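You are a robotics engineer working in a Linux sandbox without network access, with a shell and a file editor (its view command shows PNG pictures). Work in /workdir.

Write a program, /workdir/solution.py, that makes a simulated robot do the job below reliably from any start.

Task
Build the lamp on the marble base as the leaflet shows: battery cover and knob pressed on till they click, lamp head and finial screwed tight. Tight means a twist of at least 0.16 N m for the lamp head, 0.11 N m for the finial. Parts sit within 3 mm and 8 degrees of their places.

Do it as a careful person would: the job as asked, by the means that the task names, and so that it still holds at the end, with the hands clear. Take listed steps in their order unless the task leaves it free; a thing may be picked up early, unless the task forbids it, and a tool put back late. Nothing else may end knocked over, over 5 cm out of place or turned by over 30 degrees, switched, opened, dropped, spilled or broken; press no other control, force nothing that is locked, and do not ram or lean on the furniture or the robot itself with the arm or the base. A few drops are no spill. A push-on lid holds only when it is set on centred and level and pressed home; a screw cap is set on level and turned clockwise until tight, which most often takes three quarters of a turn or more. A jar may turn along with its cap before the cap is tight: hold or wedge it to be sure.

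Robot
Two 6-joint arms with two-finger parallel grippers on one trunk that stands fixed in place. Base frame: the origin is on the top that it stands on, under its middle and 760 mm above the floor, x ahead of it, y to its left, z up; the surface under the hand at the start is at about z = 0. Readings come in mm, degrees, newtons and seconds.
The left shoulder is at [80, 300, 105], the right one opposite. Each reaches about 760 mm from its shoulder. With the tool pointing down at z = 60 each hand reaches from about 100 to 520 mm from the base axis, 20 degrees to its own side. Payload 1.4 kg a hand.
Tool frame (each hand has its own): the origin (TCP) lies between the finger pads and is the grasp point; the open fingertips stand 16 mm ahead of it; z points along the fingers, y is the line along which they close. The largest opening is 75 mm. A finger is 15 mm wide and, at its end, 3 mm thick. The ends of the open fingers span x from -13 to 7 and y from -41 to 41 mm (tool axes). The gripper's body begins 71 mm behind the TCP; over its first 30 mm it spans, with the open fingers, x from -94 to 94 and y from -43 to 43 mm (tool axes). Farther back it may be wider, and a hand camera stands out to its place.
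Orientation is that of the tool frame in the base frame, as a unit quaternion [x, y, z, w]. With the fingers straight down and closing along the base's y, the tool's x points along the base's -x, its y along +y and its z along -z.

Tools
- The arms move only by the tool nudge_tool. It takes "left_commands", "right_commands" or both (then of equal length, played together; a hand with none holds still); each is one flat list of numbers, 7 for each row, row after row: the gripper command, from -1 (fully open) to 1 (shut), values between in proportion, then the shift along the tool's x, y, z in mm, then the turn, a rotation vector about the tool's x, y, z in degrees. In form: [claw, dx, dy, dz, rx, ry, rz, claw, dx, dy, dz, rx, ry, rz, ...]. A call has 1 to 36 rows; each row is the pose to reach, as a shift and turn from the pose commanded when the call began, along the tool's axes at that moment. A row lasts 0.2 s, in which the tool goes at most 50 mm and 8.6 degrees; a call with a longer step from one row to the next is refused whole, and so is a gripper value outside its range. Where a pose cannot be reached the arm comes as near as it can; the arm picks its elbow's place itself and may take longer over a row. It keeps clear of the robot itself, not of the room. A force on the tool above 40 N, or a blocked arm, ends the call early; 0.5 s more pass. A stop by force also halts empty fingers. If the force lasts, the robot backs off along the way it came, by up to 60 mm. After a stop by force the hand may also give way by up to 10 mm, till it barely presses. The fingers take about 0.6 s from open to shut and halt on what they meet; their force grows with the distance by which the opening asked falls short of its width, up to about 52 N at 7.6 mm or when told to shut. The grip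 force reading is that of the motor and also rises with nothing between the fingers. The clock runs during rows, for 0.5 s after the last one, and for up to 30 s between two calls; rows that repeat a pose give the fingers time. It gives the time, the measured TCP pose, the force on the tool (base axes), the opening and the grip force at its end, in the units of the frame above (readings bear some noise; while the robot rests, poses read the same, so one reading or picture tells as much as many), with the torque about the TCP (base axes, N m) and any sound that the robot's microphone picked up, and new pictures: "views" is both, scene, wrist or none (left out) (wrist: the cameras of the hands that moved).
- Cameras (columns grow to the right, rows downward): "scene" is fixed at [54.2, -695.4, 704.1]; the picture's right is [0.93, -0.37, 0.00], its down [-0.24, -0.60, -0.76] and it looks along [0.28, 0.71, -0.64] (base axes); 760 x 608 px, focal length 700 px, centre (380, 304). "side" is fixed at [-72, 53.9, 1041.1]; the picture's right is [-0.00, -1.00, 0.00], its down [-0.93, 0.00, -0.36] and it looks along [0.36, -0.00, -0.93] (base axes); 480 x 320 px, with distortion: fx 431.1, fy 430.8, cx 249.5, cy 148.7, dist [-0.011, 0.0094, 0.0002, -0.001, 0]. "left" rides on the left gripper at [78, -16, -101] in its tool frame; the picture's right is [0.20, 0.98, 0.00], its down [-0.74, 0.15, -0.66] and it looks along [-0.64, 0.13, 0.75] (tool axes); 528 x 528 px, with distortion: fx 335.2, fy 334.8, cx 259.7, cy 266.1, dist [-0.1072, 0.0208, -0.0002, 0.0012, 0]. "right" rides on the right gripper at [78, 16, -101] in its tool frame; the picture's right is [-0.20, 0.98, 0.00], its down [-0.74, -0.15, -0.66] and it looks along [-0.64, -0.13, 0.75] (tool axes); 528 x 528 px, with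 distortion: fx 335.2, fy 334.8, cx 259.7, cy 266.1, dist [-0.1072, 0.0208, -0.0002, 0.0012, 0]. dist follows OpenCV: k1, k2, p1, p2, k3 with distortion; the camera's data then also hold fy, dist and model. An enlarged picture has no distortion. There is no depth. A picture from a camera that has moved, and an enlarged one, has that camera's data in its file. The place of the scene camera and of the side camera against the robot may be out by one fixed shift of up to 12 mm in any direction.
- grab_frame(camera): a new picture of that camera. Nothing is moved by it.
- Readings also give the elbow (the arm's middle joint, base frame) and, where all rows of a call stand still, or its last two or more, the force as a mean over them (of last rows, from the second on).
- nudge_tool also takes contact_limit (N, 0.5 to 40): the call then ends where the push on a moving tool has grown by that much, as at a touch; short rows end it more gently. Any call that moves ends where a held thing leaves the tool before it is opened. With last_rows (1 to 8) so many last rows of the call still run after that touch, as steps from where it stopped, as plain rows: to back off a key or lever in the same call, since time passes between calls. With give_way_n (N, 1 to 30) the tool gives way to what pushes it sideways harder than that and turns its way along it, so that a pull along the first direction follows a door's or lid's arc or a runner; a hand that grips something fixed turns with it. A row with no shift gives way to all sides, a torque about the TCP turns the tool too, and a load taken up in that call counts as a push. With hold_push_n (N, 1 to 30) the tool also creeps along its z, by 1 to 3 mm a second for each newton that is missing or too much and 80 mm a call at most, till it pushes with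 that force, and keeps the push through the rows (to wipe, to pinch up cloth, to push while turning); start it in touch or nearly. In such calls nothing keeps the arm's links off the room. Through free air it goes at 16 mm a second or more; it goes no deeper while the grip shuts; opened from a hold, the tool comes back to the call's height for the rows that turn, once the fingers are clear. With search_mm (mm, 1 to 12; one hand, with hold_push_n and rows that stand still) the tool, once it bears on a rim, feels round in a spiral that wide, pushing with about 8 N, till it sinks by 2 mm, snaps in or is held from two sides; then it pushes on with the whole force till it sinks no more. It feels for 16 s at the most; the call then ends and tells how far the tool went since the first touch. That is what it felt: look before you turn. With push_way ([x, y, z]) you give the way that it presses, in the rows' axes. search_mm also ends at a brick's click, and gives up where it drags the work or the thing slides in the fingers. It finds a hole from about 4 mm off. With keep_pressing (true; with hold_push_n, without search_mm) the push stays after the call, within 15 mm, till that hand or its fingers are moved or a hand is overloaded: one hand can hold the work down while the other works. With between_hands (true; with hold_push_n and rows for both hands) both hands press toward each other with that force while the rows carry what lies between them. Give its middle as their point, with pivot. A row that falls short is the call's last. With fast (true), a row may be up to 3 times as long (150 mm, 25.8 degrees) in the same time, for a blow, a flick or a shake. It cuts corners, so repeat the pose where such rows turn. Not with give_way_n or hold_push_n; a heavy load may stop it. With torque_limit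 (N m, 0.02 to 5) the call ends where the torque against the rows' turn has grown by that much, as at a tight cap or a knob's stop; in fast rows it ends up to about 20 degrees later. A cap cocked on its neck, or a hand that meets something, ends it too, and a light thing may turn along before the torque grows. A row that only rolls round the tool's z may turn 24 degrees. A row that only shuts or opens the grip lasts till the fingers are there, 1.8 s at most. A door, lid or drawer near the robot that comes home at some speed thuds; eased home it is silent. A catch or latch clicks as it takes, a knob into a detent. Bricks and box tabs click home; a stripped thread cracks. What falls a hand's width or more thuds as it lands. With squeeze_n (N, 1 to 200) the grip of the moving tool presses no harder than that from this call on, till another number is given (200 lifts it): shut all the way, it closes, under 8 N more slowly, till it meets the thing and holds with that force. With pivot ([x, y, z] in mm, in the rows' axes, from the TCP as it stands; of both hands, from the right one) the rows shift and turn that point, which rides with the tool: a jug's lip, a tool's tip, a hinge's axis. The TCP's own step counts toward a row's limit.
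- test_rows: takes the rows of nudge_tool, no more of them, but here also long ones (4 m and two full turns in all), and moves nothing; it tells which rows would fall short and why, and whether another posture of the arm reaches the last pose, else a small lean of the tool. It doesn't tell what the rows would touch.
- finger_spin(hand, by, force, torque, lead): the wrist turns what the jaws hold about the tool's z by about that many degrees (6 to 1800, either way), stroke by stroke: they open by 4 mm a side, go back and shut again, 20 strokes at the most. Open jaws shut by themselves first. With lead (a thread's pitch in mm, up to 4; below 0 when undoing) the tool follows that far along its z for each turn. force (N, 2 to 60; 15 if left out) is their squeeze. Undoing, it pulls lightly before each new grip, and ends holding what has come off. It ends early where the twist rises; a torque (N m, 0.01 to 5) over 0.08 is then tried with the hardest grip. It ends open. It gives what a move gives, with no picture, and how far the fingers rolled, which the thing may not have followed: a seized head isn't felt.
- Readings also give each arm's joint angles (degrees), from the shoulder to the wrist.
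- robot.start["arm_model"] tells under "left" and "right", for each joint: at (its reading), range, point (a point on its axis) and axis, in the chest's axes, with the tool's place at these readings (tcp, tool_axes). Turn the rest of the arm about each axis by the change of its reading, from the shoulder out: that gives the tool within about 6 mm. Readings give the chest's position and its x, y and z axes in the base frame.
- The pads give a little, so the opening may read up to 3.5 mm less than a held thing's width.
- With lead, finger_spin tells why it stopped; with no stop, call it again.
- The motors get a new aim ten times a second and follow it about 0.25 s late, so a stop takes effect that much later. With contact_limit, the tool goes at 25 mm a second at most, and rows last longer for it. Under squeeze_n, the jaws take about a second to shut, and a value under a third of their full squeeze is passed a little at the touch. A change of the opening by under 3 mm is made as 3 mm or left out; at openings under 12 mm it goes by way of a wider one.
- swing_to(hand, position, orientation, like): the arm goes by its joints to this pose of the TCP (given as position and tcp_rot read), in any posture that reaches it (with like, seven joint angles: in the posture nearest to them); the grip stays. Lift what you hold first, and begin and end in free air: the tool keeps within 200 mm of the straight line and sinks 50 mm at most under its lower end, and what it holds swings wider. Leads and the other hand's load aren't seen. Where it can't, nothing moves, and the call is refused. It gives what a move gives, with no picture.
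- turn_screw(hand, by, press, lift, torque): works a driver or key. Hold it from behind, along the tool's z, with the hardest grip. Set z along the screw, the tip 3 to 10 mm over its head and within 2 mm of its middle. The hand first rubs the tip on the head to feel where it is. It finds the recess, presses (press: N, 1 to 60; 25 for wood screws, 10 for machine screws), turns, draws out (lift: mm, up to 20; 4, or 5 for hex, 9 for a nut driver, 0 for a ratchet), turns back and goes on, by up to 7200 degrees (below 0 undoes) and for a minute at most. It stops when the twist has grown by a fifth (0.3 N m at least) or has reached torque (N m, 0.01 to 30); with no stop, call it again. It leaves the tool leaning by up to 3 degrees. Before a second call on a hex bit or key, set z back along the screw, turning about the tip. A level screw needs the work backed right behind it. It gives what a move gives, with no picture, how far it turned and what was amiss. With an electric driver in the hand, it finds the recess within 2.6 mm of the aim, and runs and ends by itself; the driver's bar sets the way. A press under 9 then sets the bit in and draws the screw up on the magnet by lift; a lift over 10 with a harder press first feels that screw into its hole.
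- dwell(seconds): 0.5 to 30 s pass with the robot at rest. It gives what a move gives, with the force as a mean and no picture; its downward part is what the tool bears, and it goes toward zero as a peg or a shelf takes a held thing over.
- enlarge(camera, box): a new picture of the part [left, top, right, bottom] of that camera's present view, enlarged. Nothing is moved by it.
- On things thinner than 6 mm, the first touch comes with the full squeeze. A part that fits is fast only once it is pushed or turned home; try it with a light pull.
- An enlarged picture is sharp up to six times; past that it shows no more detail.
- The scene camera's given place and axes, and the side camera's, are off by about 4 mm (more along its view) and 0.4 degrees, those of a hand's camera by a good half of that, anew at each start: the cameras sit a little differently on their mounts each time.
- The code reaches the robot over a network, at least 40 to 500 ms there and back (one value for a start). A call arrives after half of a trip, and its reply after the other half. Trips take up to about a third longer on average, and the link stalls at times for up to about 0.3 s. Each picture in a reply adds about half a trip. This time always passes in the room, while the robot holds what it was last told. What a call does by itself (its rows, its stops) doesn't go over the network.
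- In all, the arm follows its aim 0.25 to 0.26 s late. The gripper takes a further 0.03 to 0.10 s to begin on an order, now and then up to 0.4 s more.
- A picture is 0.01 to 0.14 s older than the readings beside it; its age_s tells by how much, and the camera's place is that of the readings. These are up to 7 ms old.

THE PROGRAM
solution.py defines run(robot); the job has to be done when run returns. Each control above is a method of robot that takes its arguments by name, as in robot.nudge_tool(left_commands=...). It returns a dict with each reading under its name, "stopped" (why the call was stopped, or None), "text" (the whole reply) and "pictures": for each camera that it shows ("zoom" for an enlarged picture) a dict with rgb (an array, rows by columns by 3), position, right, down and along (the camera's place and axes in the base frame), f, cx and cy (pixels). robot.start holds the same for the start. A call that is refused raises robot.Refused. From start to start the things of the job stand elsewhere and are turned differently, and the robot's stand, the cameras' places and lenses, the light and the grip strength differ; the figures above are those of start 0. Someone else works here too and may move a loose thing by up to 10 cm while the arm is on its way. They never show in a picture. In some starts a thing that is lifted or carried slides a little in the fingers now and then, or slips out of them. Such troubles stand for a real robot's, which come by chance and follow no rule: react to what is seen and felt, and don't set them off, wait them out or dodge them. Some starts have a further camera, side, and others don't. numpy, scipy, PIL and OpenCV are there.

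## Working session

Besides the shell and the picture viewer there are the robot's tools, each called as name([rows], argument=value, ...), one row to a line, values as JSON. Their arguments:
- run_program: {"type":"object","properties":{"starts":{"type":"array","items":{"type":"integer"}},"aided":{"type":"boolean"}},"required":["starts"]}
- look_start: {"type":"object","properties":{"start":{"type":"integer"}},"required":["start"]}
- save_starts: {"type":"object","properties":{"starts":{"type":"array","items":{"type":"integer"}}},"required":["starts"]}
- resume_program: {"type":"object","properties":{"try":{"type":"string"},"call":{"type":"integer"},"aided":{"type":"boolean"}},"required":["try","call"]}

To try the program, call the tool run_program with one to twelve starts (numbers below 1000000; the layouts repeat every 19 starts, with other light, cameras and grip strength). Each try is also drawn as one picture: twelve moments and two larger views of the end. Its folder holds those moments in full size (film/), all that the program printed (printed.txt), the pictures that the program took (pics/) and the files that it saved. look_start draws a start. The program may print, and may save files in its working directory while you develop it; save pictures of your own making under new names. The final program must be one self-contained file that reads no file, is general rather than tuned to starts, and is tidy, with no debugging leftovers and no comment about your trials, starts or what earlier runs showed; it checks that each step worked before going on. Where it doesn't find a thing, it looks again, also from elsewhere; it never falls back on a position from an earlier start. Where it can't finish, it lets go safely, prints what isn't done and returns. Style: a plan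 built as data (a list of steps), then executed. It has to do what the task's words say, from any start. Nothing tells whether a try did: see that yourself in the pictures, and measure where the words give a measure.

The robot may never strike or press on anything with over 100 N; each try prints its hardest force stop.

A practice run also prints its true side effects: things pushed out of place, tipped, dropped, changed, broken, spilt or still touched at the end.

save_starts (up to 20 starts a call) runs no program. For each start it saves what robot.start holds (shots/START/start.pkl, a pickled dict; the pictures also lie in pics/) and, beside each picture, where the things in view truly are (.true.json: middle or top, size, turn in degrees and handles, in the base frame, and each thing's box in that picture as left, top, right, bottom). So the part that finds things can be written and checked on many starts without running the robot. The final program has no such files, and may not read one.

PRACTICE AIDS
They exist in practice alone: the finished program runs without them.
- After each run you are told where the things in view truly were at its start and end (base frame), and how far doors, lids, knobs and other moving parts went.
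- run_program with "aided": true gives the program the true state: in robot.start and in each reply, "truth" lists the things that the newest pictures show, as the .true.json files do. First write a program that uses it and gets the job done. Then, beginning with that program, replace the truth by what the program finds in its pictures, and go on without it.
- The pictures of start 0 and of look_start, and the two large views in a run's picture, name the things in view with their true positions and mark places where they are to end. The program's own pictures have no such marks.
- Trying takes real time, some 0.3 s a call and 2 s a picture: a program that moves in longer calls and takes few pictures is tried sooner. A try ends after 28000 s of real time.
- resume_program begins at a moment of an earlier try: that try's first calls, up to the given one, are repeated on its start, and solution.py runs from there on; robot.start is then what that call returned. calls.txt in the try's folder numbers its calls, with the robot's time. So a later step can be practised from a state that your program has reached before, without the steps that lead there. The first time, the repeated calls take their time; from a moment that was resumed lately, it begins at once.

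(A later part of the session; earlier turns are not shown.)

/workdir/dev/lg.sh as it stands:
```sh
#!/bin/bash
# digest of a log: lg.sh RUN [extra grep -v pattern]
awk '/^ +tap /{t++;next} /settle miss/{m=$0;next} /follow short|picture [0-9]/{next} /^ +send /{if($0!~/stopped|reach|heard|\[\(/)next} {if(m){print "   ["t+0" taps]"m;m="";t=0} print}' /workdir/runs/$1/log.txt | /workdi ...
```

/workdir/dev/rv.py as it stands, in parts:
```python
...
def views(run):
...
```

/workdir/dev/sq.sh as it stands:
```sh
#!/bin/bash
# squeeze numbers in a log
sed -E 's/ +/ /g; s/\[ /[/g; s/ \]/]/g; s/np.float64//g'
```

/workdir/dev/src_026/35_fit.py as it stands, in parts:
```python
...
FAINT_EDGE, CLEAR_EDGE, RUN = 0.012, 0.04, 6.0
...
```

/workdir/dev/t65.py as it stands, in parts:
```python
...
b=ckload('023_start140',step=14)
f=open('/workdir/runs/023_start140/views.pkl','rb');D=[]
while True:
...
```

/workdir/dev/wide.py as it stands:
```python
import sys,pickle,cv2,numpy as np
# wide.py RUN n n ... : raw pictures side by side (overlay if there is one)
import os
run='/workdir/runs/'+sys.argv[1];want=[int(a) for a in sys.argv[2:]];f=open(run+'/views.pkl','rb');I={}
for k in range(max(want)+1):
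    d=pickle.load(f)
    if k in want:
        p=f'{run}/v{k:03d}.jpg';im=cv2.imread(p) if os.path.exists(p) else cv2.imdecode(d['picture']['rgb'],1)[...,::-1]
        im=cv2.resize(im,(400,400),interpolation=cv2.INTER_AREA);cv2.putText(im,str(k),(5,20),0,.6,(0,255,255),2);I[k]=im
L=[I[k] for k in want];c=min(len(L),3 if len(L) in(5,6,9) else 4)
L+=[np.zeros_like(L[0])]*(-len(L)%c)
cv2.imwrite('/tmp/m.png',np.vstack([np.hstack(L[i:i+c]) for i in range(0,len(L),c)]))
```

View /tmp/m.png

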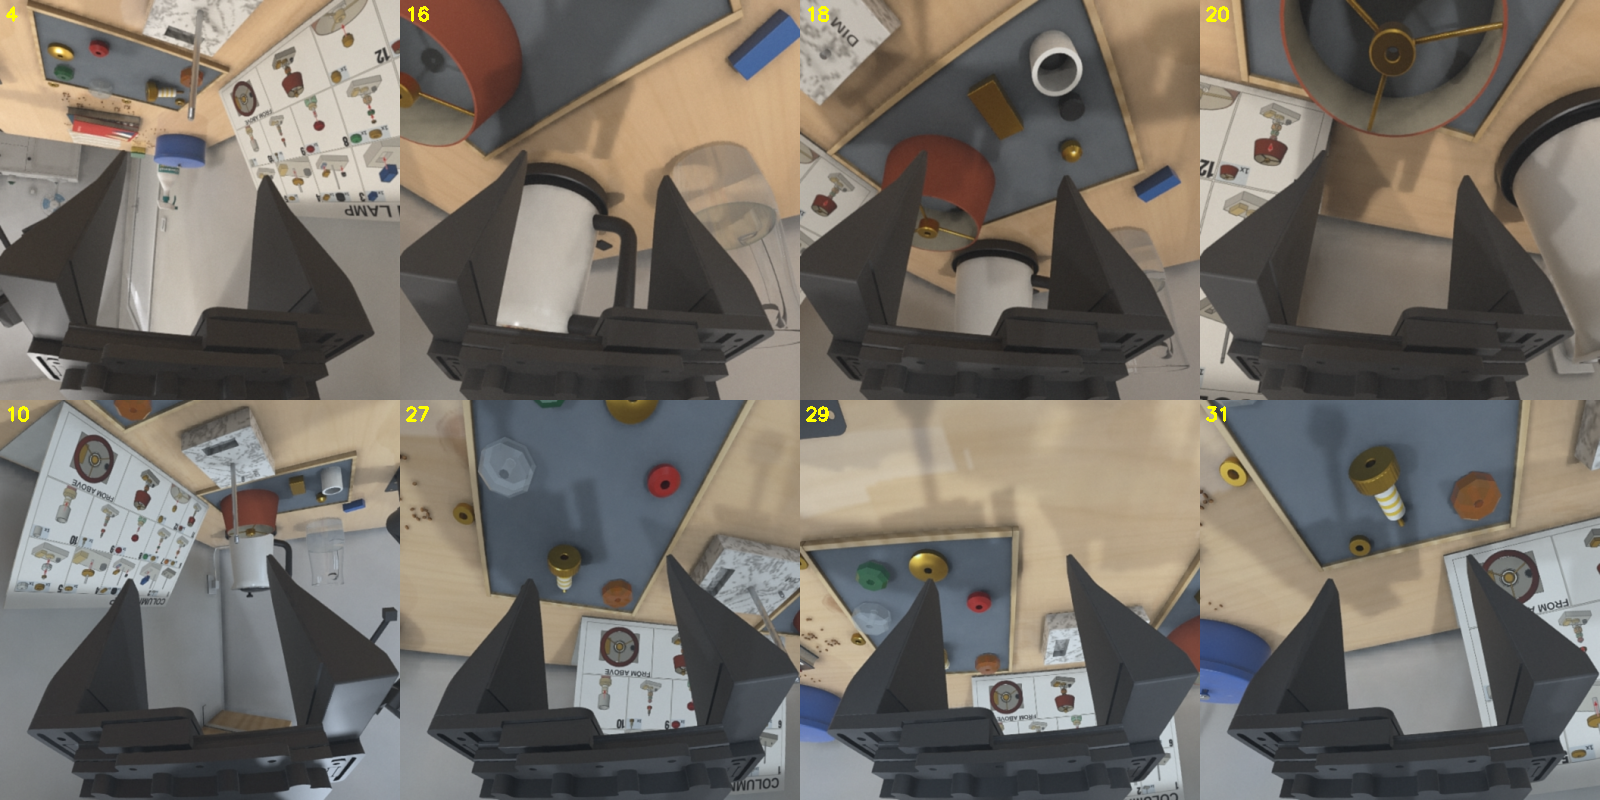

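```bash
cd /workdir/dev && W=150 ./lg.sh 026_start163 "^ +File|~~|weight|watch|lamp seen|swing|^cover|review|fingers |taps|^ *\[|face|cameras|CHECKP|landed" | sed -n '/STEP column foot/,$p' | head -90
```

```text
STEP column foot
 way -9.214177507051234 ('right', 40, (-4.1)) relay -inf
 locate column foot [2.63 3.54 -1.66] [0. -0. 0.] support 0.59 0.18
 locate column foot [1.01 1.29 -0.58] [0. -0. -0.] support 0.57 0.19
 inspect column foot [-1.64 -0.2 0.66] [0.07 -1.94 -0.08] held y 0.62 support 0.64
 sight [0.73 -0.37 -0.36] [-0.95 0.72 -0.02] support [0.71 0.64] off [-0.4 -0.29 184.82] lean 1.5 [95, 96]
 sight [0.01 0.04 0.1] [0.2 -0.02 -0.07] support [0.65 0.74] off [0.28 0.28 173.78] lean 0.6 [97, 98]
 sight [-0.03 -0.09 -0.28] [-0.32 0.39 -0.06] support [0.73 0.65] off [-0.21 -0.37 166.81] lean 1.1 [99, 100]
 lowered [23.4 15.02 89.38] wanted [0. 0. 38.]
 AGAIN
 sight [1.54 1.02 0.8] [-0.63 0.9 0.01] support [0.05 0.08] off [1.81 1.1 174.87] lean 1.1 [101, 102]
 found column foot [370.7 -146.85 4.67] 0 1 0.73
 way -10.768350317041909 ('right', 40, (-5.6)) relay -inf
 locate column foot [0.5 1.8 -1.16] [0. 0. -0.] support 0.49 0.33
 locate column foot [-0.3 0.31 0.2] [-0. -0. 0.] support 0.37 0.3
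 inspect column foot [-1.96 0.43 2.59] [-0.27 -0.13 0.23] held y 0.25 support 0.6
 sight [2. 1.79 -0.42] [0.45 -0.38 -0.05] support [0.74 0.74] off [2.09 3.65 190.7] lean 1.2 [110, 111]
 sight [0.37 -0.04 -0.05] [-0.01 -0.06 -0.02] support [0.65 0.72] off [0.24 -0.09 174.67] lean 0.6 [112, 113]
 sight [0.55 0.56 -0.77] [-0.06 0.09 -0.06] support [0.69 0.61] off [0.98 0.98 161.27] lean 1.6 [114, 115]
 lowered [2.5 0.34 31.01] wanted [-0. 0. 32.]
 sight [0.57 0.38 -0.37] [0.08 0.32 0.] support [0.64 0.] off [0.6 0.33 31.63] lean 0.3 [116, 117]
 CHECK column foot [0.6 0.33 -0.37] 0.3
STEP clear block
 way -10.115743063923865 ('right', 40, (-4.8)) relay -inf
 locate clear block [1.7 -1.17 -1.74] [0. -0. -0.41] support 0.74 0.14
 locate clear block [1.43 -0.37 0.62] [0. -0. -0.12] support 0.61 0.24
 inspect clear block [0.18 0.46 0.22] [-0.36 -0.27 0.2] held y -0.06 support 0.65
 sight [0.01 -0.16 0.28] [-0.19 0.14 0.11] support [0.5 0.34] off [-0.22 0.53 186.47] lean 0.3 [122, 123]
 sight [0. -0. 0.16] [-0. 0.04 0.18] support [0.36 0.47] off [-0.18 -0.09 174.43] lean 0.3 [124, 125]
 sight [0.33 0.66 -0.29] [0.21 0.14 -0.01] support [0.38 0.37] off [0.31 0.65 164.77] lean 1.2 [126, 127]
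 lowered [1.93 0.51 22.64] wanted [-0. 0. 22.]
 sight [0.96 0.95 -0.43] [0.11 0.23 -0.14] support [0.65 0.] off [1.04 0.87 43.57] lean 0.3 [128, 129]
 CHECK clear block [1.04 0.87 -0.43] 0.3
STEP first ring
 way -9.38578112187622 ('right', 40, (-4.2)) relay -inf
 locate first ring [2.6 2.29 -2.86] [-0. 0. -0.] support 0.59 0.15
 locate first ring [1.76 -0.18 -0.23] [0. -0. -0.] support 0.51 0.29
 inspect first ring [-0.8 0.09 0.58] [-0.22 -0.45 0.19] held y -0.08 support 0.64
 sight [0.37 0.35 -0.31] [-0.13 0.06 -0.03] support [0.59 0.69] off [0.91 -0.05 185.63] lean 0.3 [134, 135]
 sight [-0.06 -0.1 -0.12] [0.04 -0.08 0.01] support [0.69 0.57] off [-0.29 -0.46 174.06] lean 0.5 [136, 137]
 sight [0.63 0.75 1.12] [0.07 -0.21 0.02] support [0.5 0.64] off [1.17 0.82 164.82] lean 1.5 [138, 139]
 lowered [17.92 11.55 64.85] wanted [0. -0. -0.]
 AGAIN
 sight [-0.45 0.28 -0.98] [0.19 -0.38 0.] support [0.03 0.11] off [-0.83 0.12 174.95] lean 0.5 [140, 141]
 found first ring [486.98 -135.01 0.07] 0 6 0.7
 way -9.839366601715756 ('right', 40, (-4.7)) relay -inf
 locate first ring [2.38 -0.02 0.25] [0. -0. -0.] support 0.42 0.13
 locate first ring [0.78 -0.61 -0.23] [0. -0. -0.] support 0.36 0.16
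 inspect first ring [-1.21 -0.08 0.05] [-0.34 -5.77 0.26] held y -0.05 support 0.59
 sight [0.79 0.5 -1.33] [-0.33 0.33 -0.01] support [0.5 0.62] off [2.49 2.32 188.22] lean 0.2 [149, 150]
 sight [-0.45 -0.25 1.35] [0.25 -0.28 0.] support [0.62 0.58] off [-0.64 -0.25 176.72] lean 0.5 [151, 152]
 sight [-0.14 0. 0.69] [0.01 -0.23 0.01] support [0.66 0.62] off [-0.64 -0.3 165.49] lean 0.6 [153, 154]
 lowered [1.11 -0.14 4.75] wanted [0. 0. 6.]
 sight [0.04 0.47 -0.05] [-0.07 0.22 0.] support [0.5 0.] off [0.07 0.46 69.95] lean 0.2 [155, 156]
 CHECK first ring [0.07 0.46 -0.05] 0.2
STEP amber block
 way -16.94080609833479 ('right', 40, (-11.6)) relay -inf
 locate amber block [4.03 -1.69 -2.14] [0. -0. 3.97] support 0.63 0.13
 locate amber block [-0.42 -0.2 -0.89] [0. -0. -0.02] support 0.03 0.13
TROUBLE the amber block is not where it was [' if arm.settle(self.locate(arm, name, 2) @ hold.grip, PAD, (1.3, 1.2, 1.5, 2)) > 3:', ' File "solution.p
 found amber block [438.65 -360.81 -0.6] 25 0 0.6
 way -9.857163877572479 ('right', 40, (-4.5)) relay -inf
 locate amber block [3.68 -1.82 -3.06] [-0. -0. 0.88] support 0.69 0.16
 locate amber block [1.28 -0.47 0.14] [-0. -0. 0.18] support 0.71 0.26
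 inspect amber block [-0.23 -1.26 0.09] [0.49 -0.1 0.04] held y -0.22 support 0.72
 sight [-0.28 0.03 0.56] [-0.18 -0.1 0.01] support [0.59 0.71] off [0.43 0.92 188.22] lean 0.1 [167, 168]
 sight [-0.08 0.09 -0.03] [-0.03 0.14 0.26] support [0.73 0.61] off [-0.16 0.14 174.62] lean 0.5 [169, 170]
 sight [0.5 -0.02 0.35] [0.03 -0.09 0.13] support [0.63 0.62] off [0.18 -0.2 164.54] lean 1.6 [171, 172]
 lowered [11.04 3.97 80.16] wanted [0. 0. 0.]
 AGAIN
 sight [-0.69 1.44 1.28] [0.12 -1.02 -0.2] support [0.29 0.08] off [-0.5 1.42 177.7] lean 1.2 [173, 174]
 sight [-0.16 -1.39 2.28] [-0.31 -0.17 0.02] support [0.08 0.26] off [-0.13 -1.48 176.18] lean 1.7 [175, 176]
 sight [-0.19 -0.44 0.6] [-0.56 -0.09 -0.2] support [0.26 0.13] off [-0.67 -0.28 176.79] lean 1.4 [177, 178]
 sight [0.33 0.04 0.77] [-0.05 -0.07 -0.2] support [0.14 0.28] off [2.84 2.16 168.81] lean 1.5 [179, 180]
 AGAIN
 sight [-0.51 -0.9 -1.21] [-0.18 0.05 0.06] support [0.25 0.14] off [-0.36 -0.68 173.69] lean 0.9 [181, 182]
 sight [0.9 0.38 2.53] [-0.28 0.2 -0.08] support [0.14 0.2] off [2.24 1.38 170.74] lean 1.3 [183, 184]
 AGAIN
 sight [-0.01 -0.63 -0.7] [-0.28 -0.11 0.03] support [0.25 0.11] off [-0.48 -0.88 174.01] lean 1.3 [185, 186]
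 sight [-0.23 -0.08 -1.25] [-0.03 -0.44 -0.19] support [0.14 0.26] off [-0.35 -0.01 173.09] lean 1.0 [187, 188]
 sight [0.4 0.03 0.31] [0.22 -0.3 -0.17] support [0.25 0.13] off [4.22 2.06 166.64] lean 1.0 [189, 190]
 lowered [25.06 14.19 47.91] wanted [0. 0. -0.]
 AGAIN
TROUBLE the amber block does not go on [' self.attempt(step)', ' File "solution.py", line 2078, in attempt']
 found amber block [444.98 -360.12 -1.11] 27 1 0.61
 way -11.590359388635974 ('right', 36, (-6.3)) relay -inf
 locate amber block [2.25 -0.83 -2.26] [-0. -0. -0.63] support 0.65 0.18
 locate amber block [1.02 -0.43 0.46] [-0. -0. -0.03] support 0.71 0.24
 inspect amber block [-0.1 0.11 -0.02] [-0.55 -0.96 0.16] held y -0.17 support 0.71
 sight [-0.39 0.93 0.32] [-0.23 0.22 0.25] support [0.68 0.68] off [-0.42 4.71 188.28] lean 0.1 [198, 199]
```

```bash
cd /workdir/dev && grep -n -B8 -A4 -E "lowered \[(23.4|17.92|11.04)" ../runs/026_start163/log.txt | grep -v "picture\|cameras\|lamp seen\|settle\|tap" | ./sq.sh | cut -c1-330; grep -n "watch" ../runs/026_start163/log.txt | ./sq.sh | cut -c1-150; python3 wide.py 026_start163 99 100 101 102 171 172 173 174
```

```text
673- sight [-0.03 -0.09 -0.28] [-0.32 0.39 -0.06] support [0.73 0.65] off [-0.21 -0.37 166.81] lean 1.1 [99, 100]
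675- send right 22 550.8 [436.19 40.66 138.46] lag [0.02 4.48 2.98 3.85 -0.53 -0.18] F [-1.7, -2.3, 10.2] 39.8 
676- follow short [0. 3.04 2.11 -4.89 -0. -0.57] ways [0. 1. 1. -1. 0. -1.] weight 1.35
677: lowered [23.4 15.02 89.38] wanted [0. 0. 38.]
678- AGAIN
679- send right 25 556.4 [416.42 26.41 192.67] lag [0.01 1.48 -1.73 1.42 -0.64 0.62] F [-3.1, -2.9, -3.9] 39.8 
680- follow short [0. 0.04 0.76 0.69 -0.44 -0.06] ways [0. 1. -1. 1. -1. 1.] weight 1.35
--
981- sight [0.63 0.75 1.12] [0.07 -0.21 0.02] support [0.5 0.64] off [1.17 0.82 164.82] lean 1.5 [138, 139]
983- send right 23 751.5 [430.33 36.22 151.02] lag [-0.13 3.89 2.46 3.02 -0.9 -0.39] F [-2.6, -1.3, 10.0] 21.2 
984- follow short [-0. -5.25 1.77 -3.82 -0. -0.35] ways [0. -1. 1. -1. 0. -1.] weight 0.41
985: lowered [17.92 11.55 64.85] wanted [0. -0. -0.]
986- AGAIN
987- send right 25 757.1 [415.27 24.93 194.14] lag [-0.35 1.49 -1.57 1. -0.74 0.41] F [-3.1, -2.4, -3.7] 21.2 
988- follow short [-0.12 0.16 0.46 0.25 -0.08 0.] ways [-1. 1. -1. 1. -1. 0.] weight 0.41
--
1256- sight [0.5 -0.02 0.35] [0.03 -0.09 0.13] support [0.63 0.62] off [0.18 -0.2 164.54] lean 1.6 [171, 172]
1258- send right 22 950.2 [424.87 30.19 177.44] lag [-0.08 5.76 3.52 -0.12 -1.41 0.01] F [-7.6, -6.1, 14.8] 42.1 
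1259- follow short [-0. -7.15 2.89 -0.72 -0. 0.] ways [0. -1. 1. -1. 0. 0.] weight 0.6
1260: lowered [11.04 3.97 80.16] wanted [0. 0. 0.]
1261- AGAIN
1262- send right 23 955.4 [416.83 27.35 195.15] lag [-0.2 1.61 -1.8 1.28 -0.79 0.08] F [-2.8, -3.6, -3.8] 42.0 
1263- follow short [-0. 0.12 0.4 0.36 0.03 0.] ways [0. 1. -1. 1. -1. 0.] weight 0.6
207: watch [-5.52 19.69 93.3 57.08 25.83 -80.04] [-8.25 -305.2 64.53] shows 51.346085673708366
305: watch [76.18 -17.18 142.75 -1.21 137.58 25.93] [-295.45 -123.24 35.72] shows 69.45946281694242
523: watch [2.78 -18.76 126.69 30.71 44.91 -39.4] [-148.74 -265.05 96.41] shows 50.496901427995795
622: watch [10.62 -24.9 97.22 56.89 60.05 -19.4] [-204.01 236.41 108.67] shows 66.9742531993831
748: watch [18.27 -36.26 110.25 45.75 61.84 -12.35] [-230.75 210.38 84.56] shows 69.12599099704926
840: watch [18.32 -36.52 110.33 45.44 62.09 -12.39] [-230.39 211.62 84.88] shows 129.05314655958705
923: watch [18.32 -36.52 110.33 45.44 62.09 -12.39] [-230.39 211.62 84.88] shows 68.40958691615205
1063: watch [9.57 -17.27 98.16 48.3 49.25 -25.44] [-147.68 226.12 87.01] shows 72.8122910077413
1205: watch [-9.88 2.96 81.03 75.38 25. -65.13] [-78.53 308.73 64.25] shows 120.85140735219034
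1568: watch [-10.25 9.73 76.34 75.24 25.4 -67.17] [-49.06 319.99 51.18] shows 120.15487060173467
1781: watch [9.62 -26.12 105.52 45.72 60.59 -16.4] [-184.98 232.26 81.94] shows 123.54742419910284
```

View /tmp/m.png

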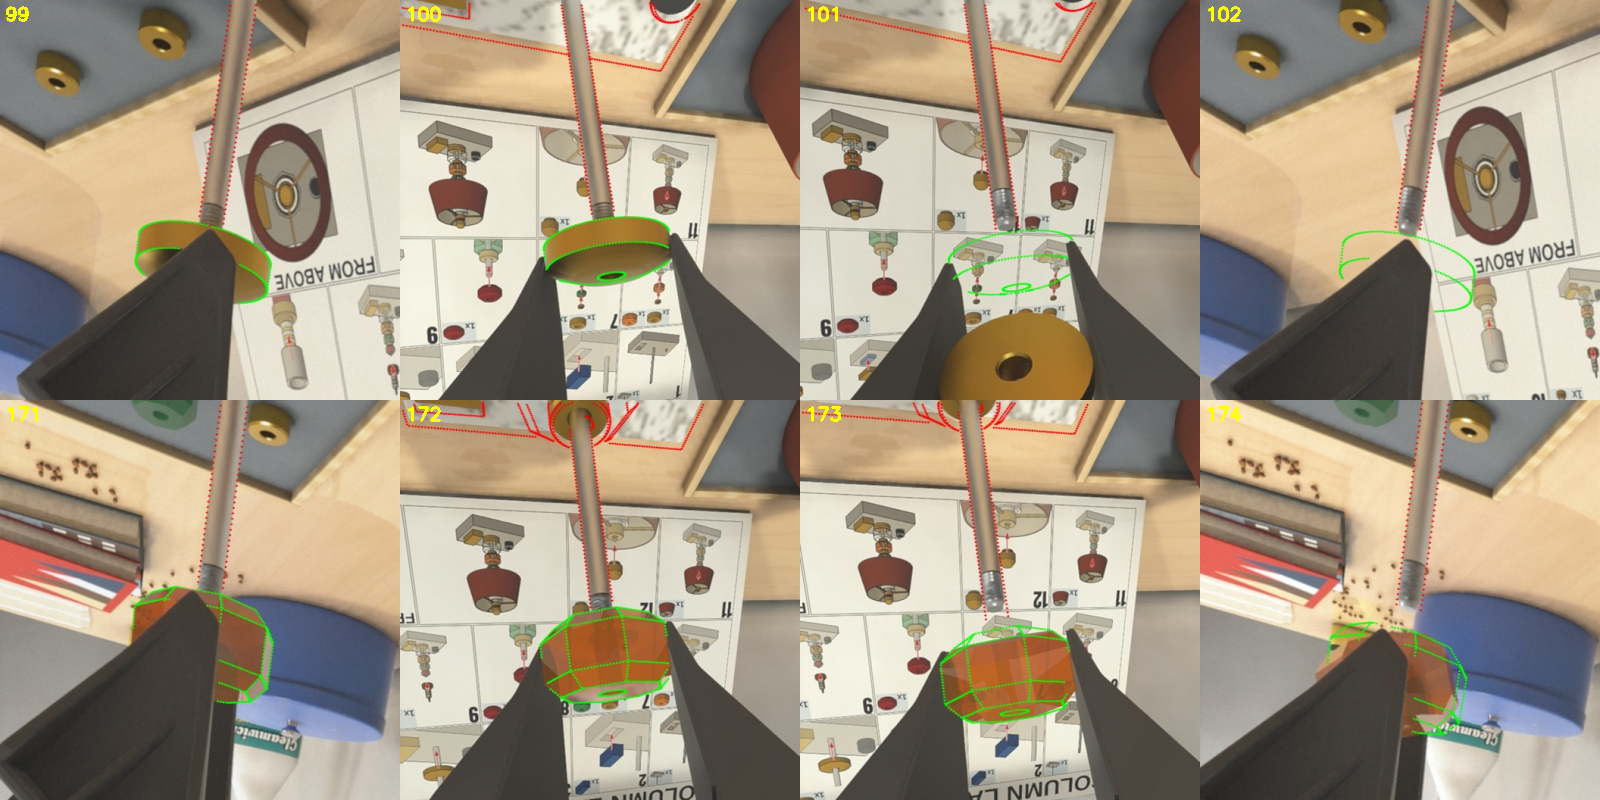

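```bash
cd /workdir/dev && cat ent.py; for s in 152 153 154 155 156 157 159 160 163 164 168 169; do awk -v s=$s '/^STEP/{st=$0} /  sight/{last=$0} /lowered/{last=$0} /PULL/{last=$0} /AGAIN/{print s, st, last}' ../runs/026_start$s/log.txt | ./sq.sh | sed 's/sight.*off/off/' | cut -c1-120; done; grep -h "fingers" ../runs/026_start163/log.txt | awk '$5>5{printf "%s ", $5}'; echo;  grep -h "fingers" ../runs/026_start152/log.txt | awk '$5>5{printf "%s ", $5}' | cut -c1-100
```

```text
import glob,re,collections,numpy as np,sys
S=collections.defaultdict(list);num=lambda s:np.array(s.split(),float)
for f in glob.glob(f'/workdir/runs/{sys.argv[1]}_*/log.txt'):
    step=None
    for l in open(f):
        l=l.strip()
        if l.startswith('STEP'):step='ring' if 'ring' in l else l[5:];n=0
        if m:=re.match(r'sight .*off \[([^\]]+)\] lean ([\d.]+)',l):last=num(m[1]),float(m[2]);n+=1
        if m:=re.match(r'lowered \[([^\]]+)\] wanted \[([^\]]+)\]',l):
            d=num(m[1])-num(m[2]);S[step].append((last[0][2],last[1],d[2],np.hypot(*d[:2]),num(m[2])[2],n))
        if l.startswith('PULL'):S[step].append((last[0][2],last[1],num(l[6:-1])[2],0,0,n))
for n,a in S.items():
    a=np.sort(a,0);print(f'{n:14s}',len(a),*[f"{t}:{a[0,k]:.1f}/{np.median(a[:,k]):.1f}/{a[-3,k]:.1f},{a[-2,k]:.1f},{a[-1,k]:.1f}" for k,t in enumerate('z lean short side drop sights'.split())])
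153 STEP amber block off [0.89 0.46 168.87] lean 0.8 [138, 139]
155 STEP lampshade lowered [5.33 -3.6 18.09] wanted [0.69 -0.19 0.]
156 STEP battery cover off [-0.13 -0.05 40.9] lean 0.4 [89, 90]
156 STEP battery cover off [0.14 0.43 41.13] lean 1.4 [93, 94]
156 STEP battery cover off [0.15 0.81 41.03] lean 1.2 [97, 98]
156 STEP battery cover off [-0.15 -0. 40.87] lean 0.7 [101, 102]
156 STEP battery cover off [0.7 -0.56 41.36] lean 1.3 [114, 115]
156 STEP battery cover off [0.17 1.07 41.76] lean 1.0 [118, 119]
156 STEP battery cover off [0.09 -0.35 41.32] lean 1.4 [122, 123]
156 STEP battery cover off [-0.5 -0.32 40.84] lean 2.5 [126, 127]
157 STEP battery pack off [0.46 -0.79 32.1] lean 0.5 [44, 45]
157 STEP dimmer knob off [0.99 0.31 39.41] lean 0.6 [64, 65]
157 STEP dimmer knob off [0.58 -0.05 39.77] lean 0.7 [70, 71]
157 STEP dimmer knob off [0.42 0.63 39.4] lean 1.1 [76, 77]
157 STEP battery cover off [-0.11 0.61 41.52] lean 0.5 [92, 93]
157 STEP battery cover off [1.75 0.71 41.59] lean 0.6 [96, 97]
157 STEP lampshade off [-0.02 -0.63 170.45] lean 0.6 [266, 267, 268]
159 STEP second ring off [0.49 1.05 167.94] lean 0.7 [130, 131]
160 STEP clear block off [0.4 0.05 169.61] lean 1.2 [98, 99]
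160 STEP lampshade off [-2.15 0.14 170.84] lean 1.3 [248, 249, 250]
163 STEP dimmer knob off [-0.87 0.03 39.54] lean 1.8 [63, 64]
163 STEP dimmer knob off [-0.53 0.33 39.51] lean 2.0 [69, 70]
163 STEP column foot lowered [23.4 15.02 89.38] wanted [0. 0. 38.]
163 STEP first ring lowered [17.92 11.55 64.85] wanted [0. -0. -0.]
163 STEP amber block lowered [11.04 3.97 80.16] wanted [0. 0. 0.]
163 STEP amber block off [2.84 2.16 168.81] lean 1.5 [179, 180]
163 STEP amber block off [2.24 1.38 170.74] lean 1.3 [183, 184]
163 STEP amber block lowered [25.06 14.19 47.91] wanted [0. 0. -0.]
163 STEP amber block off [0.16 -0.3 169.57] lean 1.9 [204, 205]
163 STEP amber block lowered [23.85 18.17 42.17] wanted [-0. -0. 0.]
164 STEP column foot off [0.22 0.49 164.64] lean 5.0 [93, 94]
164 STEP lampshade off [0.63 0.48 170.27] lean 0.6 [261, 262, 263]
169 STEP battery cover off [-0.05 -0.45 42.12] lean 0.4 [72, 73]
24.5 42.8 21.7 42.1 26.3 42.0 23.5 is 25.5 24.8 26.3 22.8 is 26.2 26.1 26.2 26.0 25.4 is 24.8 24.6 
23.1 41.0 23.0 41.0 24.8 40.7 22.6 23.4 25.2 25.7 24.0 23.2 23.6 22.2 24.6 20.8 20.1 20.6 20.2 20.4 
```

```bash
cd /workdir/dev && cat res.py; grep CHECKPOINT ../runs/026_start163/log.txt; W=150 ./lg.sh 026_start163 "^ +File|~~|weight|watch|lamp seen|swing|^cover|review|fingers |taps|^ *\[|face|cameras|CHECKP" | sed -n '/STEP second ring/,$p' | cut -c1-120| head -24; grep -A3 -B3 "locate second ring" ../runs/026_start163/log.txt | grep picture | head -8
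```

```text
def run(robot):
    b, ck = restore(robot)
    try:
        for k in range(ck['step'], LAST + 1):
            if k > ck['step']: snapshot(b, k)
            log('STEP', PLAN[k].name); b.do(PLAN[k])
        b.rig.rest()
    except Exception: log(traceback.format_exc()); print(traceback.format_exc()[-200:])
LAST = 14
CHECKPOINT 85 next step 0 [] wall 1246 cpu 193
CHECKPOINT 123 next step 1 [] wall 1445 cpu 219
CHECKPOINT 194 next step 2 [] wall 1711 cpu 243
CHECKPOINT 230 next step 3 [] wall 1857 cpu 259
CHECKPOINT 309 next step 4 [] wall 2189 cpu 283
CHECKPOINT 339 next step 5 [] wall 2303 cpu 293
CHECKPOINT 428 next step 6 [] wall 2609 cpu 322
CHECKPOINT 675 next step 7 [] wall 3414 cpu 376
STEP second ring
 way -9.976542583509268 ('left', 40, (-5.2)) relay -inf
 locate second ring [1.97 -0.72 0.08] [-0. 0. 0.] support 0.25 0.2
TROUBLE the second ring is not where it was [' tool = self.locate(arm, name, 7) @ hold.grip', ' File "solution.py", line
 found second ring [258.18 284.53 5.18] 0 0 0.6
 way -10.851799373472616 ('left', 36, (-6.1)) relay -inf
 locate second ring [0.15 -2.04 0.27] [0. -0. -0.] support 0.24 0.2
TROUBLE the second ring is not where it was [' tool = self.locate(arm, name, 7) @ hold.grip', ' File "solution.py", line
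 found second ring [258.53 284.87 5.43] 0 0 0.51
 way -11.183467319239432 ('left', 40, (-6.4)) relay -inf
 locate second ring [0.95 0.61 -0.2] [0. -0. -0.] support 0.25 0.18
TROUBLE the second ring is not where it was [' tool = self.locate(arm, name, 7) @ hold.grip', ' File "solution.py", line
 found second ring [257.8 285.25 5.17] 0 0 0.49
 way -13.130536998371571 ('left', 28, (-8.3)) relay -inf
 locate second ring [1.14 0.88 1.04] [-0. 0. -0.] support 0.16 0.18
TROUBLE the second ring is not where it was [' tool = self.locate(arm, name, 7) @ hold.grip', ' File "solution.py", line
 found second ring [258.44 284.75 5.39] 0 0 0.58
 way -24.992816445544086 ('left', 40, (-20.2)) relay -inf
 locate second ring [0.79 -1.66 0.07] [-0. 0. -0.] support 0.25 0.21
TROUBLE the second ring is not where it was [' tool = self.locate(arm, name, 7) @ hold.grip', ' File "solution.py", line
 found second ring [258.64 285.06 5.55] 0 0 0.58
 way -25.878238638978036 ('left', 36, (-21.1)) relay -24.488073435970122
 locate second ring [0.9 0.81 -0.04] [0. -0. 0.] support 0.2 0.19
TROUBLE the second ring is not where it was [' tool = self.locate(arm, name, 7) @ hold.grip', ' File "solution.py", line
  picture 227 left
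  picture 228 left
  picture 232 left
  picture 233 left
  picture 237 left
  picture 238 left
  picture 242 left
  picture 243 left
```

```bash
cd /workdir/dev && grep -m18 found ../runs/026_start163/log.txt | ./sq.sh; for s in 153 155 156 157 160 164 168 169; do echo == $s; grep -E "TROUBLE|found|locate|landed|inspect|CHECK " ../runs/026_start$s/log.txt | grep -B2 -A1 TROUBLE | ./sq.sh | sed "s/\[' .*//" | cut -c1-120 | grep -v "^--"; done
```

```text
 found lampshade [435.68 259.1 1.78] 6 0 0.69
 found diffuser tube [249.61 167.69 3.52] 0 0 0.64
 found dimmer knob [200.62 385.3 -0.57] 0 0 0.59
 found battery cover [318.88 236.12 1.95] 13 1 0.58
 found first ring [507.89 -131.08 3.94] 0 0 0.57
 found second ring [258.13 284.8 5.43] 0 0 0.52
 found battery pack [302.39 299.38 4.59] 99 2 0.52
 found column foot [403.6 -139.37 4.26] 0 1 0.5
 found lamp head [317.32 -271.88 26.11] 120 103 0.49
 found amber block [490.9 -350.21 -2.24] 27 1 0.45
 found third ring [504.39 -216.28 4.37] 0 0 0.44
 found clear block [309.83 -366.15 -0.16] 15 0 0.41
 found green block [446.87 -219.39 3.46] 0 1 0.41
 found red bead [331.44 -152.91 4.94] 0 0 0.39
 found finial [246.61 -256.32 5.34] 0 0 0.34
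 found red bead [331.71 -154.06 4.93] 0 0 0.68
 found clear block [309.35 -365.64 -0.96] 16 1 0.65
 found green block [446.87 -223.54 4.55] 1 1 0.58
== 153
 inspect dimmer knob [-1.75 0.55 1.27] [-0.01 -0.65 0.] held y 0.07 support 0.68
 CHECK dimmer knob [-0.46 -0.82 4.52] 1.7
TROUBLE the dimmer knob is 4.6 mm off its seat 
 locate dimmer knob [-0.33 0.66 -1.47] [-0. 0. 0.] support 0.56 0.1
 locate dimmer knob [1.16 -0.23 -1.1] [-0. -0. -0.] support 0.6 0.17
 CHECK dimmer knob [-0.69 -1.42 5.58] 1.3
TROUBLE the dimmer knob is 5.8 mm off its seat 
 locate dimmer knob [-0.11 3.48 -4.71] [-0. 0. -0.] support 0.57 0.14
 CHECK red bead [0.41 0.44 0.83] 0.3
 locate lamp head [-1.15 -0.64 -0.06] [0. 0. 2.68] support 0.05 0.13
TROUBLE the lamp head is not where it was 
 found lamp head [377.56 -202.18 28.02] 160 102 0.76
== 155
 inspect battery pack [0.2 1.38 -0.47] [-0.51 1.19 0.16] held y 0.08 support 0.76
 CHECK battery pack [-0.39 0.28 3.25] 0.7
TROUBLE the battery pack is 3.3 mm off its seat 
 locate battery pack [-2.61 -0.1 -3.33] [-0. -0. -1.18] support 0.49 0.43
 landed 24 -0.6
 locate finial [-0.04 -0.37 0.07] [-0. 0. -0.] support 0.57 0.4
TROUBLE the left arm stopped in row 19 (left hand): the held thing left the tool 
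 locate finial [3.12 -0.18 -1.13] [-0. 0. -0.] support 0.5 0.12
== 156
 locate battery cover [0.64 1.81 0.99] [0. 0. 0.13] support 0.82 0.52
 inspect battery cover [0.9 0.26 -0.03] [-0.1 0.35 0.17] held y -0.56 support 0.83
TROUBLE the battery cover does not go on 
 found battery cover [290.78 134.3 5.14] 48 1 0.7
 locate battery cover [-0.29 -1.08 -0.37] [0. -0. -0.6] support 0.42 0.72
 inspect battery cover [-2.28 -0.99 2.82] [-0.28 0.43 -0.05] held y 0.26 support 0.43
TROUBLE the battery cover does not go on 
 found battery cover [291.5 135.28 5.18] 51 1 0.67
 locate battery cover [-1.21 -2.26 0.35] [0. -0. 0.09] support 0.46 0.81
 inspect battery cover [0.41 -0.47 -0.18] [-0.03 -0.26 0.06] held y -0.47 support 0.31
TROUBLE the battery cover does not go home 
 locate battery cover [0.32 2.1 0.67] [-0. -0. 0.64] support 0.66 0.51
 landed 24 -0.4
 locate column foot [1.71 -0.7 0.53] [-0. -0. -0.] support 0.62 0.26
TROUBLE the right arm stopped in row 8 (right hand): the held thing left the tool 
 found column foot [304.43 -288.42 4.58] 0 0 0.85
 landed 24 -0.6
 locate diffuser tube [1.28 0.29 -1.67] [0. -0. -0.] support 0.26 0.34
TROUBLE the diffuser tube is not where it was 
 found diffuser tube [197.11 130.27 5.69] 0 0 0.83
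== 157
 landed 24 0.9
 locate clear block [1.12 -0.08 0.03] [-0. -0. 0.23] support 0.6 0.29
TROUBLE the right arm stopped in row 7 (right hand): the held thing left the tool 
 found clear block [350.74 -437.41 -0.7] 22 0 0.72
 inspect lamp head [-0.68 0.57 0.64] [-0.06 -1.24 -0.5] held y 0.4 support 0.52
 locate lamp head [1.11 0.1 -0.34] [-0. -0. -0.85] support 0.08 0.18
TROUBLE the lamp head is not where it was 
 found lamp head [277.88 -32.5 19.62] -117 103 0.61
 landed 24 -0.0
 locate lamp head [1.19 1.61 -0.89] [-0. 0. 0.98] support 0.34 0.11
TROUBLE the right arm stopped in row 6 (right hand): the held thing left the tool 
 found lamp head [271.2 -50.46 18.93] 160 101 0.68
== 160
 landed 24 -0.1
 locate second ring [1.46 0.71 -0.14] [0. -0. -0.] support 0.37 0.26
TROUBLE the right arm stopped in row 6 (right hand): the held thing left the tool 
 found second ring [417.75 -413.26 0.76] 0 0 0.64
 locate diffuser tube [-0.17 0.11 1.29] [0. -0. -0.] support 0.57 0.32
 inspect diffuser tube [0.84 0.32 0.06] [-0.21 -0.29 0.26] held y 0.42 support 0.55
TROUBLE the diffuser tube is not in the fingers as it should be 
 found diffuser tube [247.02 135.22 9.83] 0 14 0.5
 locate diffuser tube [3.75 0.91 4.87] [-0. -0. 0.] support 0.15 0.26
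TROUBLE the diffuser tube is not where it was 
 found diffuser tube [254.18 135.02 4.8] 0 1 0.56
 inspect lampshade [0.46 0.65 -1.93] [-0.26 -0.6 0.53] held y 1.16 support 0.82
 CHECK lampshade [-0.48 -0.29 2.94] 0.1
TROUBLE the lampshade is 3.0 mm off its seat 
 locate lampshade [-0.02 -0.66 0.89] [0. -0. 0.01] support 0.61 0.28
== 164
 found red bead [404.69 -377.71 0.36] 0 1 0.59
 locate battery pack [-3.41 0.86 0.69] [-0. 0. 3.55] support 0.76 0.49
TROUBLE the left arm does not reach [325. 400. 34.] 
 found battery pack [324.74 401.43 -0.25] 130 0 0.69
 locate second ring [0.76 0.96 1.34] [0. -0. -0.] support 0.59 0.14
 landed 24 -1.1
TROUBLE the right arm stopped in row 7 (right hand): the held thing left the tool 
 found second ring [297.87 -207.85 5.18] 0 0 0.8
 locate green block [0.38 0.24 0.26] [-0. 0. -0.08] support 0.76 0.16
 inspect green block [-0.15 0. 0.18] [0.36 -0.29 -0.2] held y 0.56 support 0.75
TROUBLE the right arm does not reach [394. 1. 200.] 
 found green block [262.97 -368.53 0.14] 29 0 0.71
 locate diffuser tube [0.58 -0.77 -0.36] [-0. -0. 0.] support 0.53 0.33
 inspect diffuser tube [-0.15 -0.33 -0.29] [0.34 0.42 -0.39] held y -0.32 support 0.67
TROUBLE the diffuser tube is not in the fingers as it should be 
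 found diffuser tube [241.04 179.61 5.78] 0 0 0.82
== 168
 landed 24 -0.8
 locate column foot [1.13 0.73 -0.03] [-0. -0. -0.] support 0.61 0.18
TROUBLE the fingers missed the column foot 
 found column foot [233.96 -273.69 5.52] 0 0 0.84
 landed 24 -1.0
 locate column foot [1.33 -0.24 0.66] [0. -0. 0.] support 0.59 0.21
TROUBLE the fingers missed the column foot 
 found column foot [235.76 -273.3 5.39] 0 0 0.84
== 169
 CHECK battery cover [0.2 0.08 -0.11] 1.3
 locate column foot [-0. 0.01 -0.04] [0. 0. 0.] support 0.0 0.1
TROUBLE the column foot is not where it was 
 found column foot [384.08 -207. 5.57] 0 0 0.85
 landed 24 -1.0
 locate third ring [0.24 0.73 -1.14] [0. -0. -0.] support 0.16 0.26
TROUBLE the third ring is not where it was 
 found third ring [386.02 -343.92 0.57] 0 0 0.68
```

```bash
cd /workdir/dev && for r in ../runs/02[03]_*; do echo -n "${r: -3}:$(grep -E "^features|^level" $r/log.txt | tail -2| awk '/^features/{printf "%.2f ",$4} /^level/{printf "%.2f %.2f",$2,$3}') | "; done; echo; F="^ +File|~~|weight|watch|lamp seen|swing|^cover|review|taps|^ *\[|face|cameras|CHECKP|landed|way "; W=140 ./lg.sh 026_start153 "$F" | sed -n '/STEP dimmer/,/STEP battery c/p' | sed 's/sight.*support/sight/'; W=140 ./lg.sh 026_start168 "$F" | sed -n '/STEP column/,/STEP clear/p' | grep "fingers " | head -8
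```

```text
114:0.32 0.16 0.62 | 115:0.28 0.11 0.45 | 116:0.38 0.16 0.52 | 117:0.31 0.14 0.55 | 118:0.33 0.15 0.65 | 122:0.42 0.16 0.65 | 130:0.31 0.12 0.45 | 138:0.36 0.16 0.79 | 139:0.31 0.15 0.76 | 140:0.38 0.17 0.87 | 142:0.31 0.13 0.43 | 143:0.29 0.14 0.58 | 144:0.31 0.13 0.75 | 145:0.41 0.16 0.53 | 146:0.31 0.12 0.56 | 147:0.31 0.15 0.66 | 148:0.38 0.17 0.71 | 150:0.28 0.12 0.47 | 151:0.30 0.12 0.49 | 
STEP dimmer knob
 locate dimmer knob [0.94 0.34 0.84] [-0. -0. 0.] support 0.66 0.09
 locate dimmer knob [0.39 0.23 0.86] [0. 0. -0.] support 0.64 0.17
 fingers left 356.9 23.1 23.2 [229.43 455.78 22.51] 
 inspect dimmer knob [-1.75 0.55 1.27] [-0.01 -0.65 0.] held y 0.07 support 0.68
 sight [0.68 0.68] off [2.92 0.16 59.49] lean 0.7 [58, 59]
 sight [0.62 0.62] off [0.21 0.87 44.56] lean 0.6 [60, 61]
 sight [0.3 0.56] off [0.07 0.11 33.42] lean 2.0 [62, 63]
 lowered [0.64 -0.12 1.57] wanted [0. -0. 0.]
 fingers left 406.5 22.8 46.5 [333.66 110.82 56.22] 
 press 14 
 send left 9 411.6 [333.33 111.5 54.73] lag [0.13 -0.15 0.22 -0.2 -0.02 -0.29] F [1.1, -0.1, 2.3] 22.8 [('heard', 'snap')]
 press 24 snap
 fingers left 413.1 30.8 0.1 [333.34 111.5 54.75] 
 sight [0.1 0.49] off [-0.46 -0.82 36.52] lean 1.7 [64, 65]
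 CHECK dimmer knob [-0.46 -0.82 4.52] 1.7
TROUBLE the dimmer knob is 4.6 mm off its seat [' self.check(step)', ' File "solution.py", line 2062, in check']
 sight [0.07 0.48] off [-0.52 -0.9 36.72] lean 1.8 [66, 67]
 locate dimmer knob [-0.33 0.66 -1.47] [-0. 0. 0.] support 0.56 0.1
 locate dimmer knob [1.16 -0.23 -1.1] [-0. -0. -0.] support 0.6 0.17
 fingers left 429.8 23.1 22.9 [334.38 111.92 53.01] 
 lowered [-0.17 -0.65 1.31] wanted [-0. 0. 0.]
 fingers left 441.0 22.8 46.9 [334.27 112.27 52.17] 
 press 14 snap
 fingers left 444.9 30.8 0.0 [334.42 112.19 52.43] 
 sight [0.35 0.43] off [-0.69 -1.42 37.58] lean 1.3 [71, 72]
 CHECK dimmer knob [-0.69 -1.42 5.58] 1.3
TROUBLE the dimmer knob is 5.8 mm off its seat [' self.check(step)', ' File "solution.py", line 2062, in check']
 sight [0.35 0.44] off [-0.69 -1.43 37.58] lean 1.3 [73, 74]
 locate dimmer knob [-0.11 3.48 -4.71] [-0. 0. -0.] support 0.57 0.14
 locate dimmer knob [-0.16 0.62 -0.28] [-0. 0. 0.] support 0.58 0.37
 fingers left 469.1 23.1 23.0 [331.26 121.07 53.47] 
 lowered [-1.21 1.98 0.21] wanted [-0. 0. 0.]
 fingers left 474.3 22.8 46.2 [331.6 120.93 53.15] 
 press 14 snap
 fingers left 478.3 30.8 0.2 [331.25 121.09 50.61] 
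 sight [0.44 0.71] off [-0.45 1.14 32.5] lean 0.3 [78, 79]
 CHECK dimmer knob [-0.45 1.14 0.5] 0.3
STEP battery cover
 fingers right 512.8 0.0 43.4 [232.99 -270.81 34.67] 
TROUBLE the fingers missed the column foot [' self.close(name, hold)', ' File "solution.py", line 1667, in close']
 fingers right 513.9 5.9 0.1 [232.66 -271.05 34.7] 
 fingers right 555.5 0.0 30.7 [233.24 -274.19 34.54] 
TROUBLE the fingers missed the column foot [' self.close(name, hold)', ' File "solution.py", line 1667, in close']
 fingers right 556.8 6.2 0.9 [233.85 -274.37 34.57] 
 fingers left 614.1 42.5 27.6 [235.05 -265.42 29.08] 
 fingers left 652.4 50.7 0.0 [393.78 -16.14 87.57] 
```

```bash
cd /workdir/dev && grep -B12 "fingers missed" ../runs/026_start168/log.txt | grep -v "tap\|follow" | ./sq.sh | cut -c1-150 | head -11; grep "way " ../runs/026_start168/log.txt | sed -n 4,6p | ./sq.sh;  for s in 160 164; do grep -B3 "diffuser tube is not in the f" ../runs/026_start$s/log.txt | ./sq.sh | cut -c1-170|head -3; done; grep -B3 "CHECK battery pack" ../runs/026_start155/log.txt | ./sq.sh | head -2;  grep -B3 "CHECK lampshade" ../runs/026_start160/log.txt | ./sq.sh | head -2
cat > mm.py <<'E'
# mm.py RUN n n RUN n ... : pictures of several runs
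import sys,pickle,cv2,numpy as np,os
L=[];S=int(os.environ.get('S',330))
for a in sys.argv[1:]:
    if '_' in a:
        run='/workdir/runs/'+a.replace('_','_start');f=open(run+'/views.pkl','rb');D=[]
        while True:
            try:D.append(pickle.load(f)['picture']['rgb'])
            except EOFError:break
        tag=a;continue
    k=int(a);p=f'{run}/v{k:03d}.jpg';im=cv2.imread(p) if os.path.exists(p) else cv2.imdecode(D[k],1)[...,::-1]
    im=cv2.resize(im,(S,S),interpolation=cv2.INTER_AREA);cv2.putText(im,f'{tag} {k}',(5,20),0,.5,(0,255,255),1);L.append(im)
c=min(len(L),3 if len(L) in(5,6,9) else 4);L+=[np.zeros_like(L[0])]*(-len(L)%c)
cv2.imwrite('/tmp/m.png',np.vstack([np.hstack(L[i:i+c]) for i in range(0,len(L),c)]))
E
```

```text
 landed 24 -0.8
 picture 76 right
 locate column foot [1.13 0.73 -0.03] [-0. -0. -0.] support 0.61 0.18
 settle miss [2.03 0.67 -1.52 -0.37 -0.26 0.25]
 send right 4 506.3 [229.04 -267.77 30.34] lag [-0.14 -0.45 0.02 -1.03 0.23 -0.] F [0.6, -0.6, 0.8] 67.9 
 settle miss [1.72 0.11 0.92 -0.03 -0.71 0.16]
 send right 4 507.8 [230.43 -267.96 31.09] lag [-0. -0.04 0.01 -0.06 -0.02 0.] F [-0.1, -0.2, 0.2] 67.9 
 settle miss [0.26 0.3 0.14 0.05 -0.22 0.12]
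 fingers right 512.8 0.0 43.4 [232.99 -270.81 34.67] 
TROUBLE the fingers missed the column foot [' self.close(name, hold)', ' File "solution.py", line 1667, in close']
--
 way -19.282753895882436 ('right', 40, (-14.3)) relay -inf
 way -19.035714320550873 ('right', 40, (-14.0)) relay -inf
 way -21.687773243867095 ('left', 40, (-16.6)) relay -inf
 cameras [0. -1.13 0.64] [-0.24 -0.55 -1.52] [(0.42), (0.41)]
 sight [0.63 3.15 1.76] [-1.34 -0.95 -0.05] support [0.15 0.15] off [11.29 -9.21 220.79] lean 12.3 [211, 212]
 lamp seen 0.61
 cameras [-0.6 -1.59 2.2] [0. 0.31 0.68] [(0.44), (0.41)]
 sight [-0.28 0.24 -0.56] [-0.08 -0.21 0.01] support [0.08 0.05] off [12.98 -9.44 220.14] lean 14.1 [226, 227]
 lamp seen 0.45
 cameras [-1.67 -0.91 3.37] [-0.15 1.43 1.65] [(0.61), (0.61)]
 sight [-0.36 0.32 3.25] [0.64 -0.22 -0.65] support [0.7 0.26] off [-0.39 0.28 23.25] lean 0.7 [50, 51]
 cameras [-0.14 0.71 -2.56] [0.91 -1.01 -0.72] [(0.57), (0.35)]
 sight [-0.49 -0.27 2.94] [-0.03 -0.1 -1.09] support [0.54 0.75] off [-0.48 -0.29 153.44] lean 0.1 [257, 258]
```

```bash
cd /workdir/dev && python3 mm.py 026_153 64 65 026_155 50 51 026_160 211 212 257 258 026_164 226 227 026_168 75 76; for s in 160 164; do W=140 ./lg.sh 026_start$s "^ +File|~~|weight|watch|lamp seen|swing|^cover|review|face|cameras|CHECKP|landed|way |locate|fingers l" | sed -n '/STEP diff/,/TROUBLE/p' | sed 's/sight.*support/sight/' | tail -11; done
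```

```text
STEP diffuser tube
 [0 taps] settle miss [-1.92 0.96 -4.27 0.47 0.63 -0.36]
 [2 taps] settle miss [0.46 -0.1 0.87 -0.19 0.02 0.55]
 inspect diffuser tube [0.84 0.32 0.06] [-0.21 -0.29 0.26] held y 0.42 support 0.55
 sight [0.31 0.55] off [0.26 -3.82 262.7] lean 0.4 [209, 210]
 [8 taps] settle miss [-10.62 12.82 -31.03 7.73 7.32 -1.48]
 sight [0.15 0.15] off [11.29 -9.21 220.79] lean 12.3 [211, 212]
TROUBLE the diffuser tube is not in the fingers as it should be [' if np.linalg.norm(apply(inverse(over) @ self.measure(arm, step), step.mou
STEP diffuser tube
 [0 taps] settle miss [-0.53 -2.95 2.38 0.37 0.11 -0.27]
 [1 taps] settle miss [0.75 -0.42 0.16 0.24 0.06 -0.31]
 inspect diffuser tube [-0.15 -0.33 -0.29] [0.34 0.42 -0.39] held y -0.32 support 0.67
 sight [0.56 0.51] off [-2.66 -3.03 265.96] lean 0.5 [224, 225]
 [8 taps] settle miss [-12.05 11.33 -32.7 7.62 11.63 0.66]
 sight [0.08 0.05] off [12.98 -9.44 220.14] lean 14.1 [226, 227]
TROUBLE the diffuser tube is not in the fingers as it should be [' if np.linalg.norm(apply(inverse(over) @ self.measure(arm, step), step.mou
```

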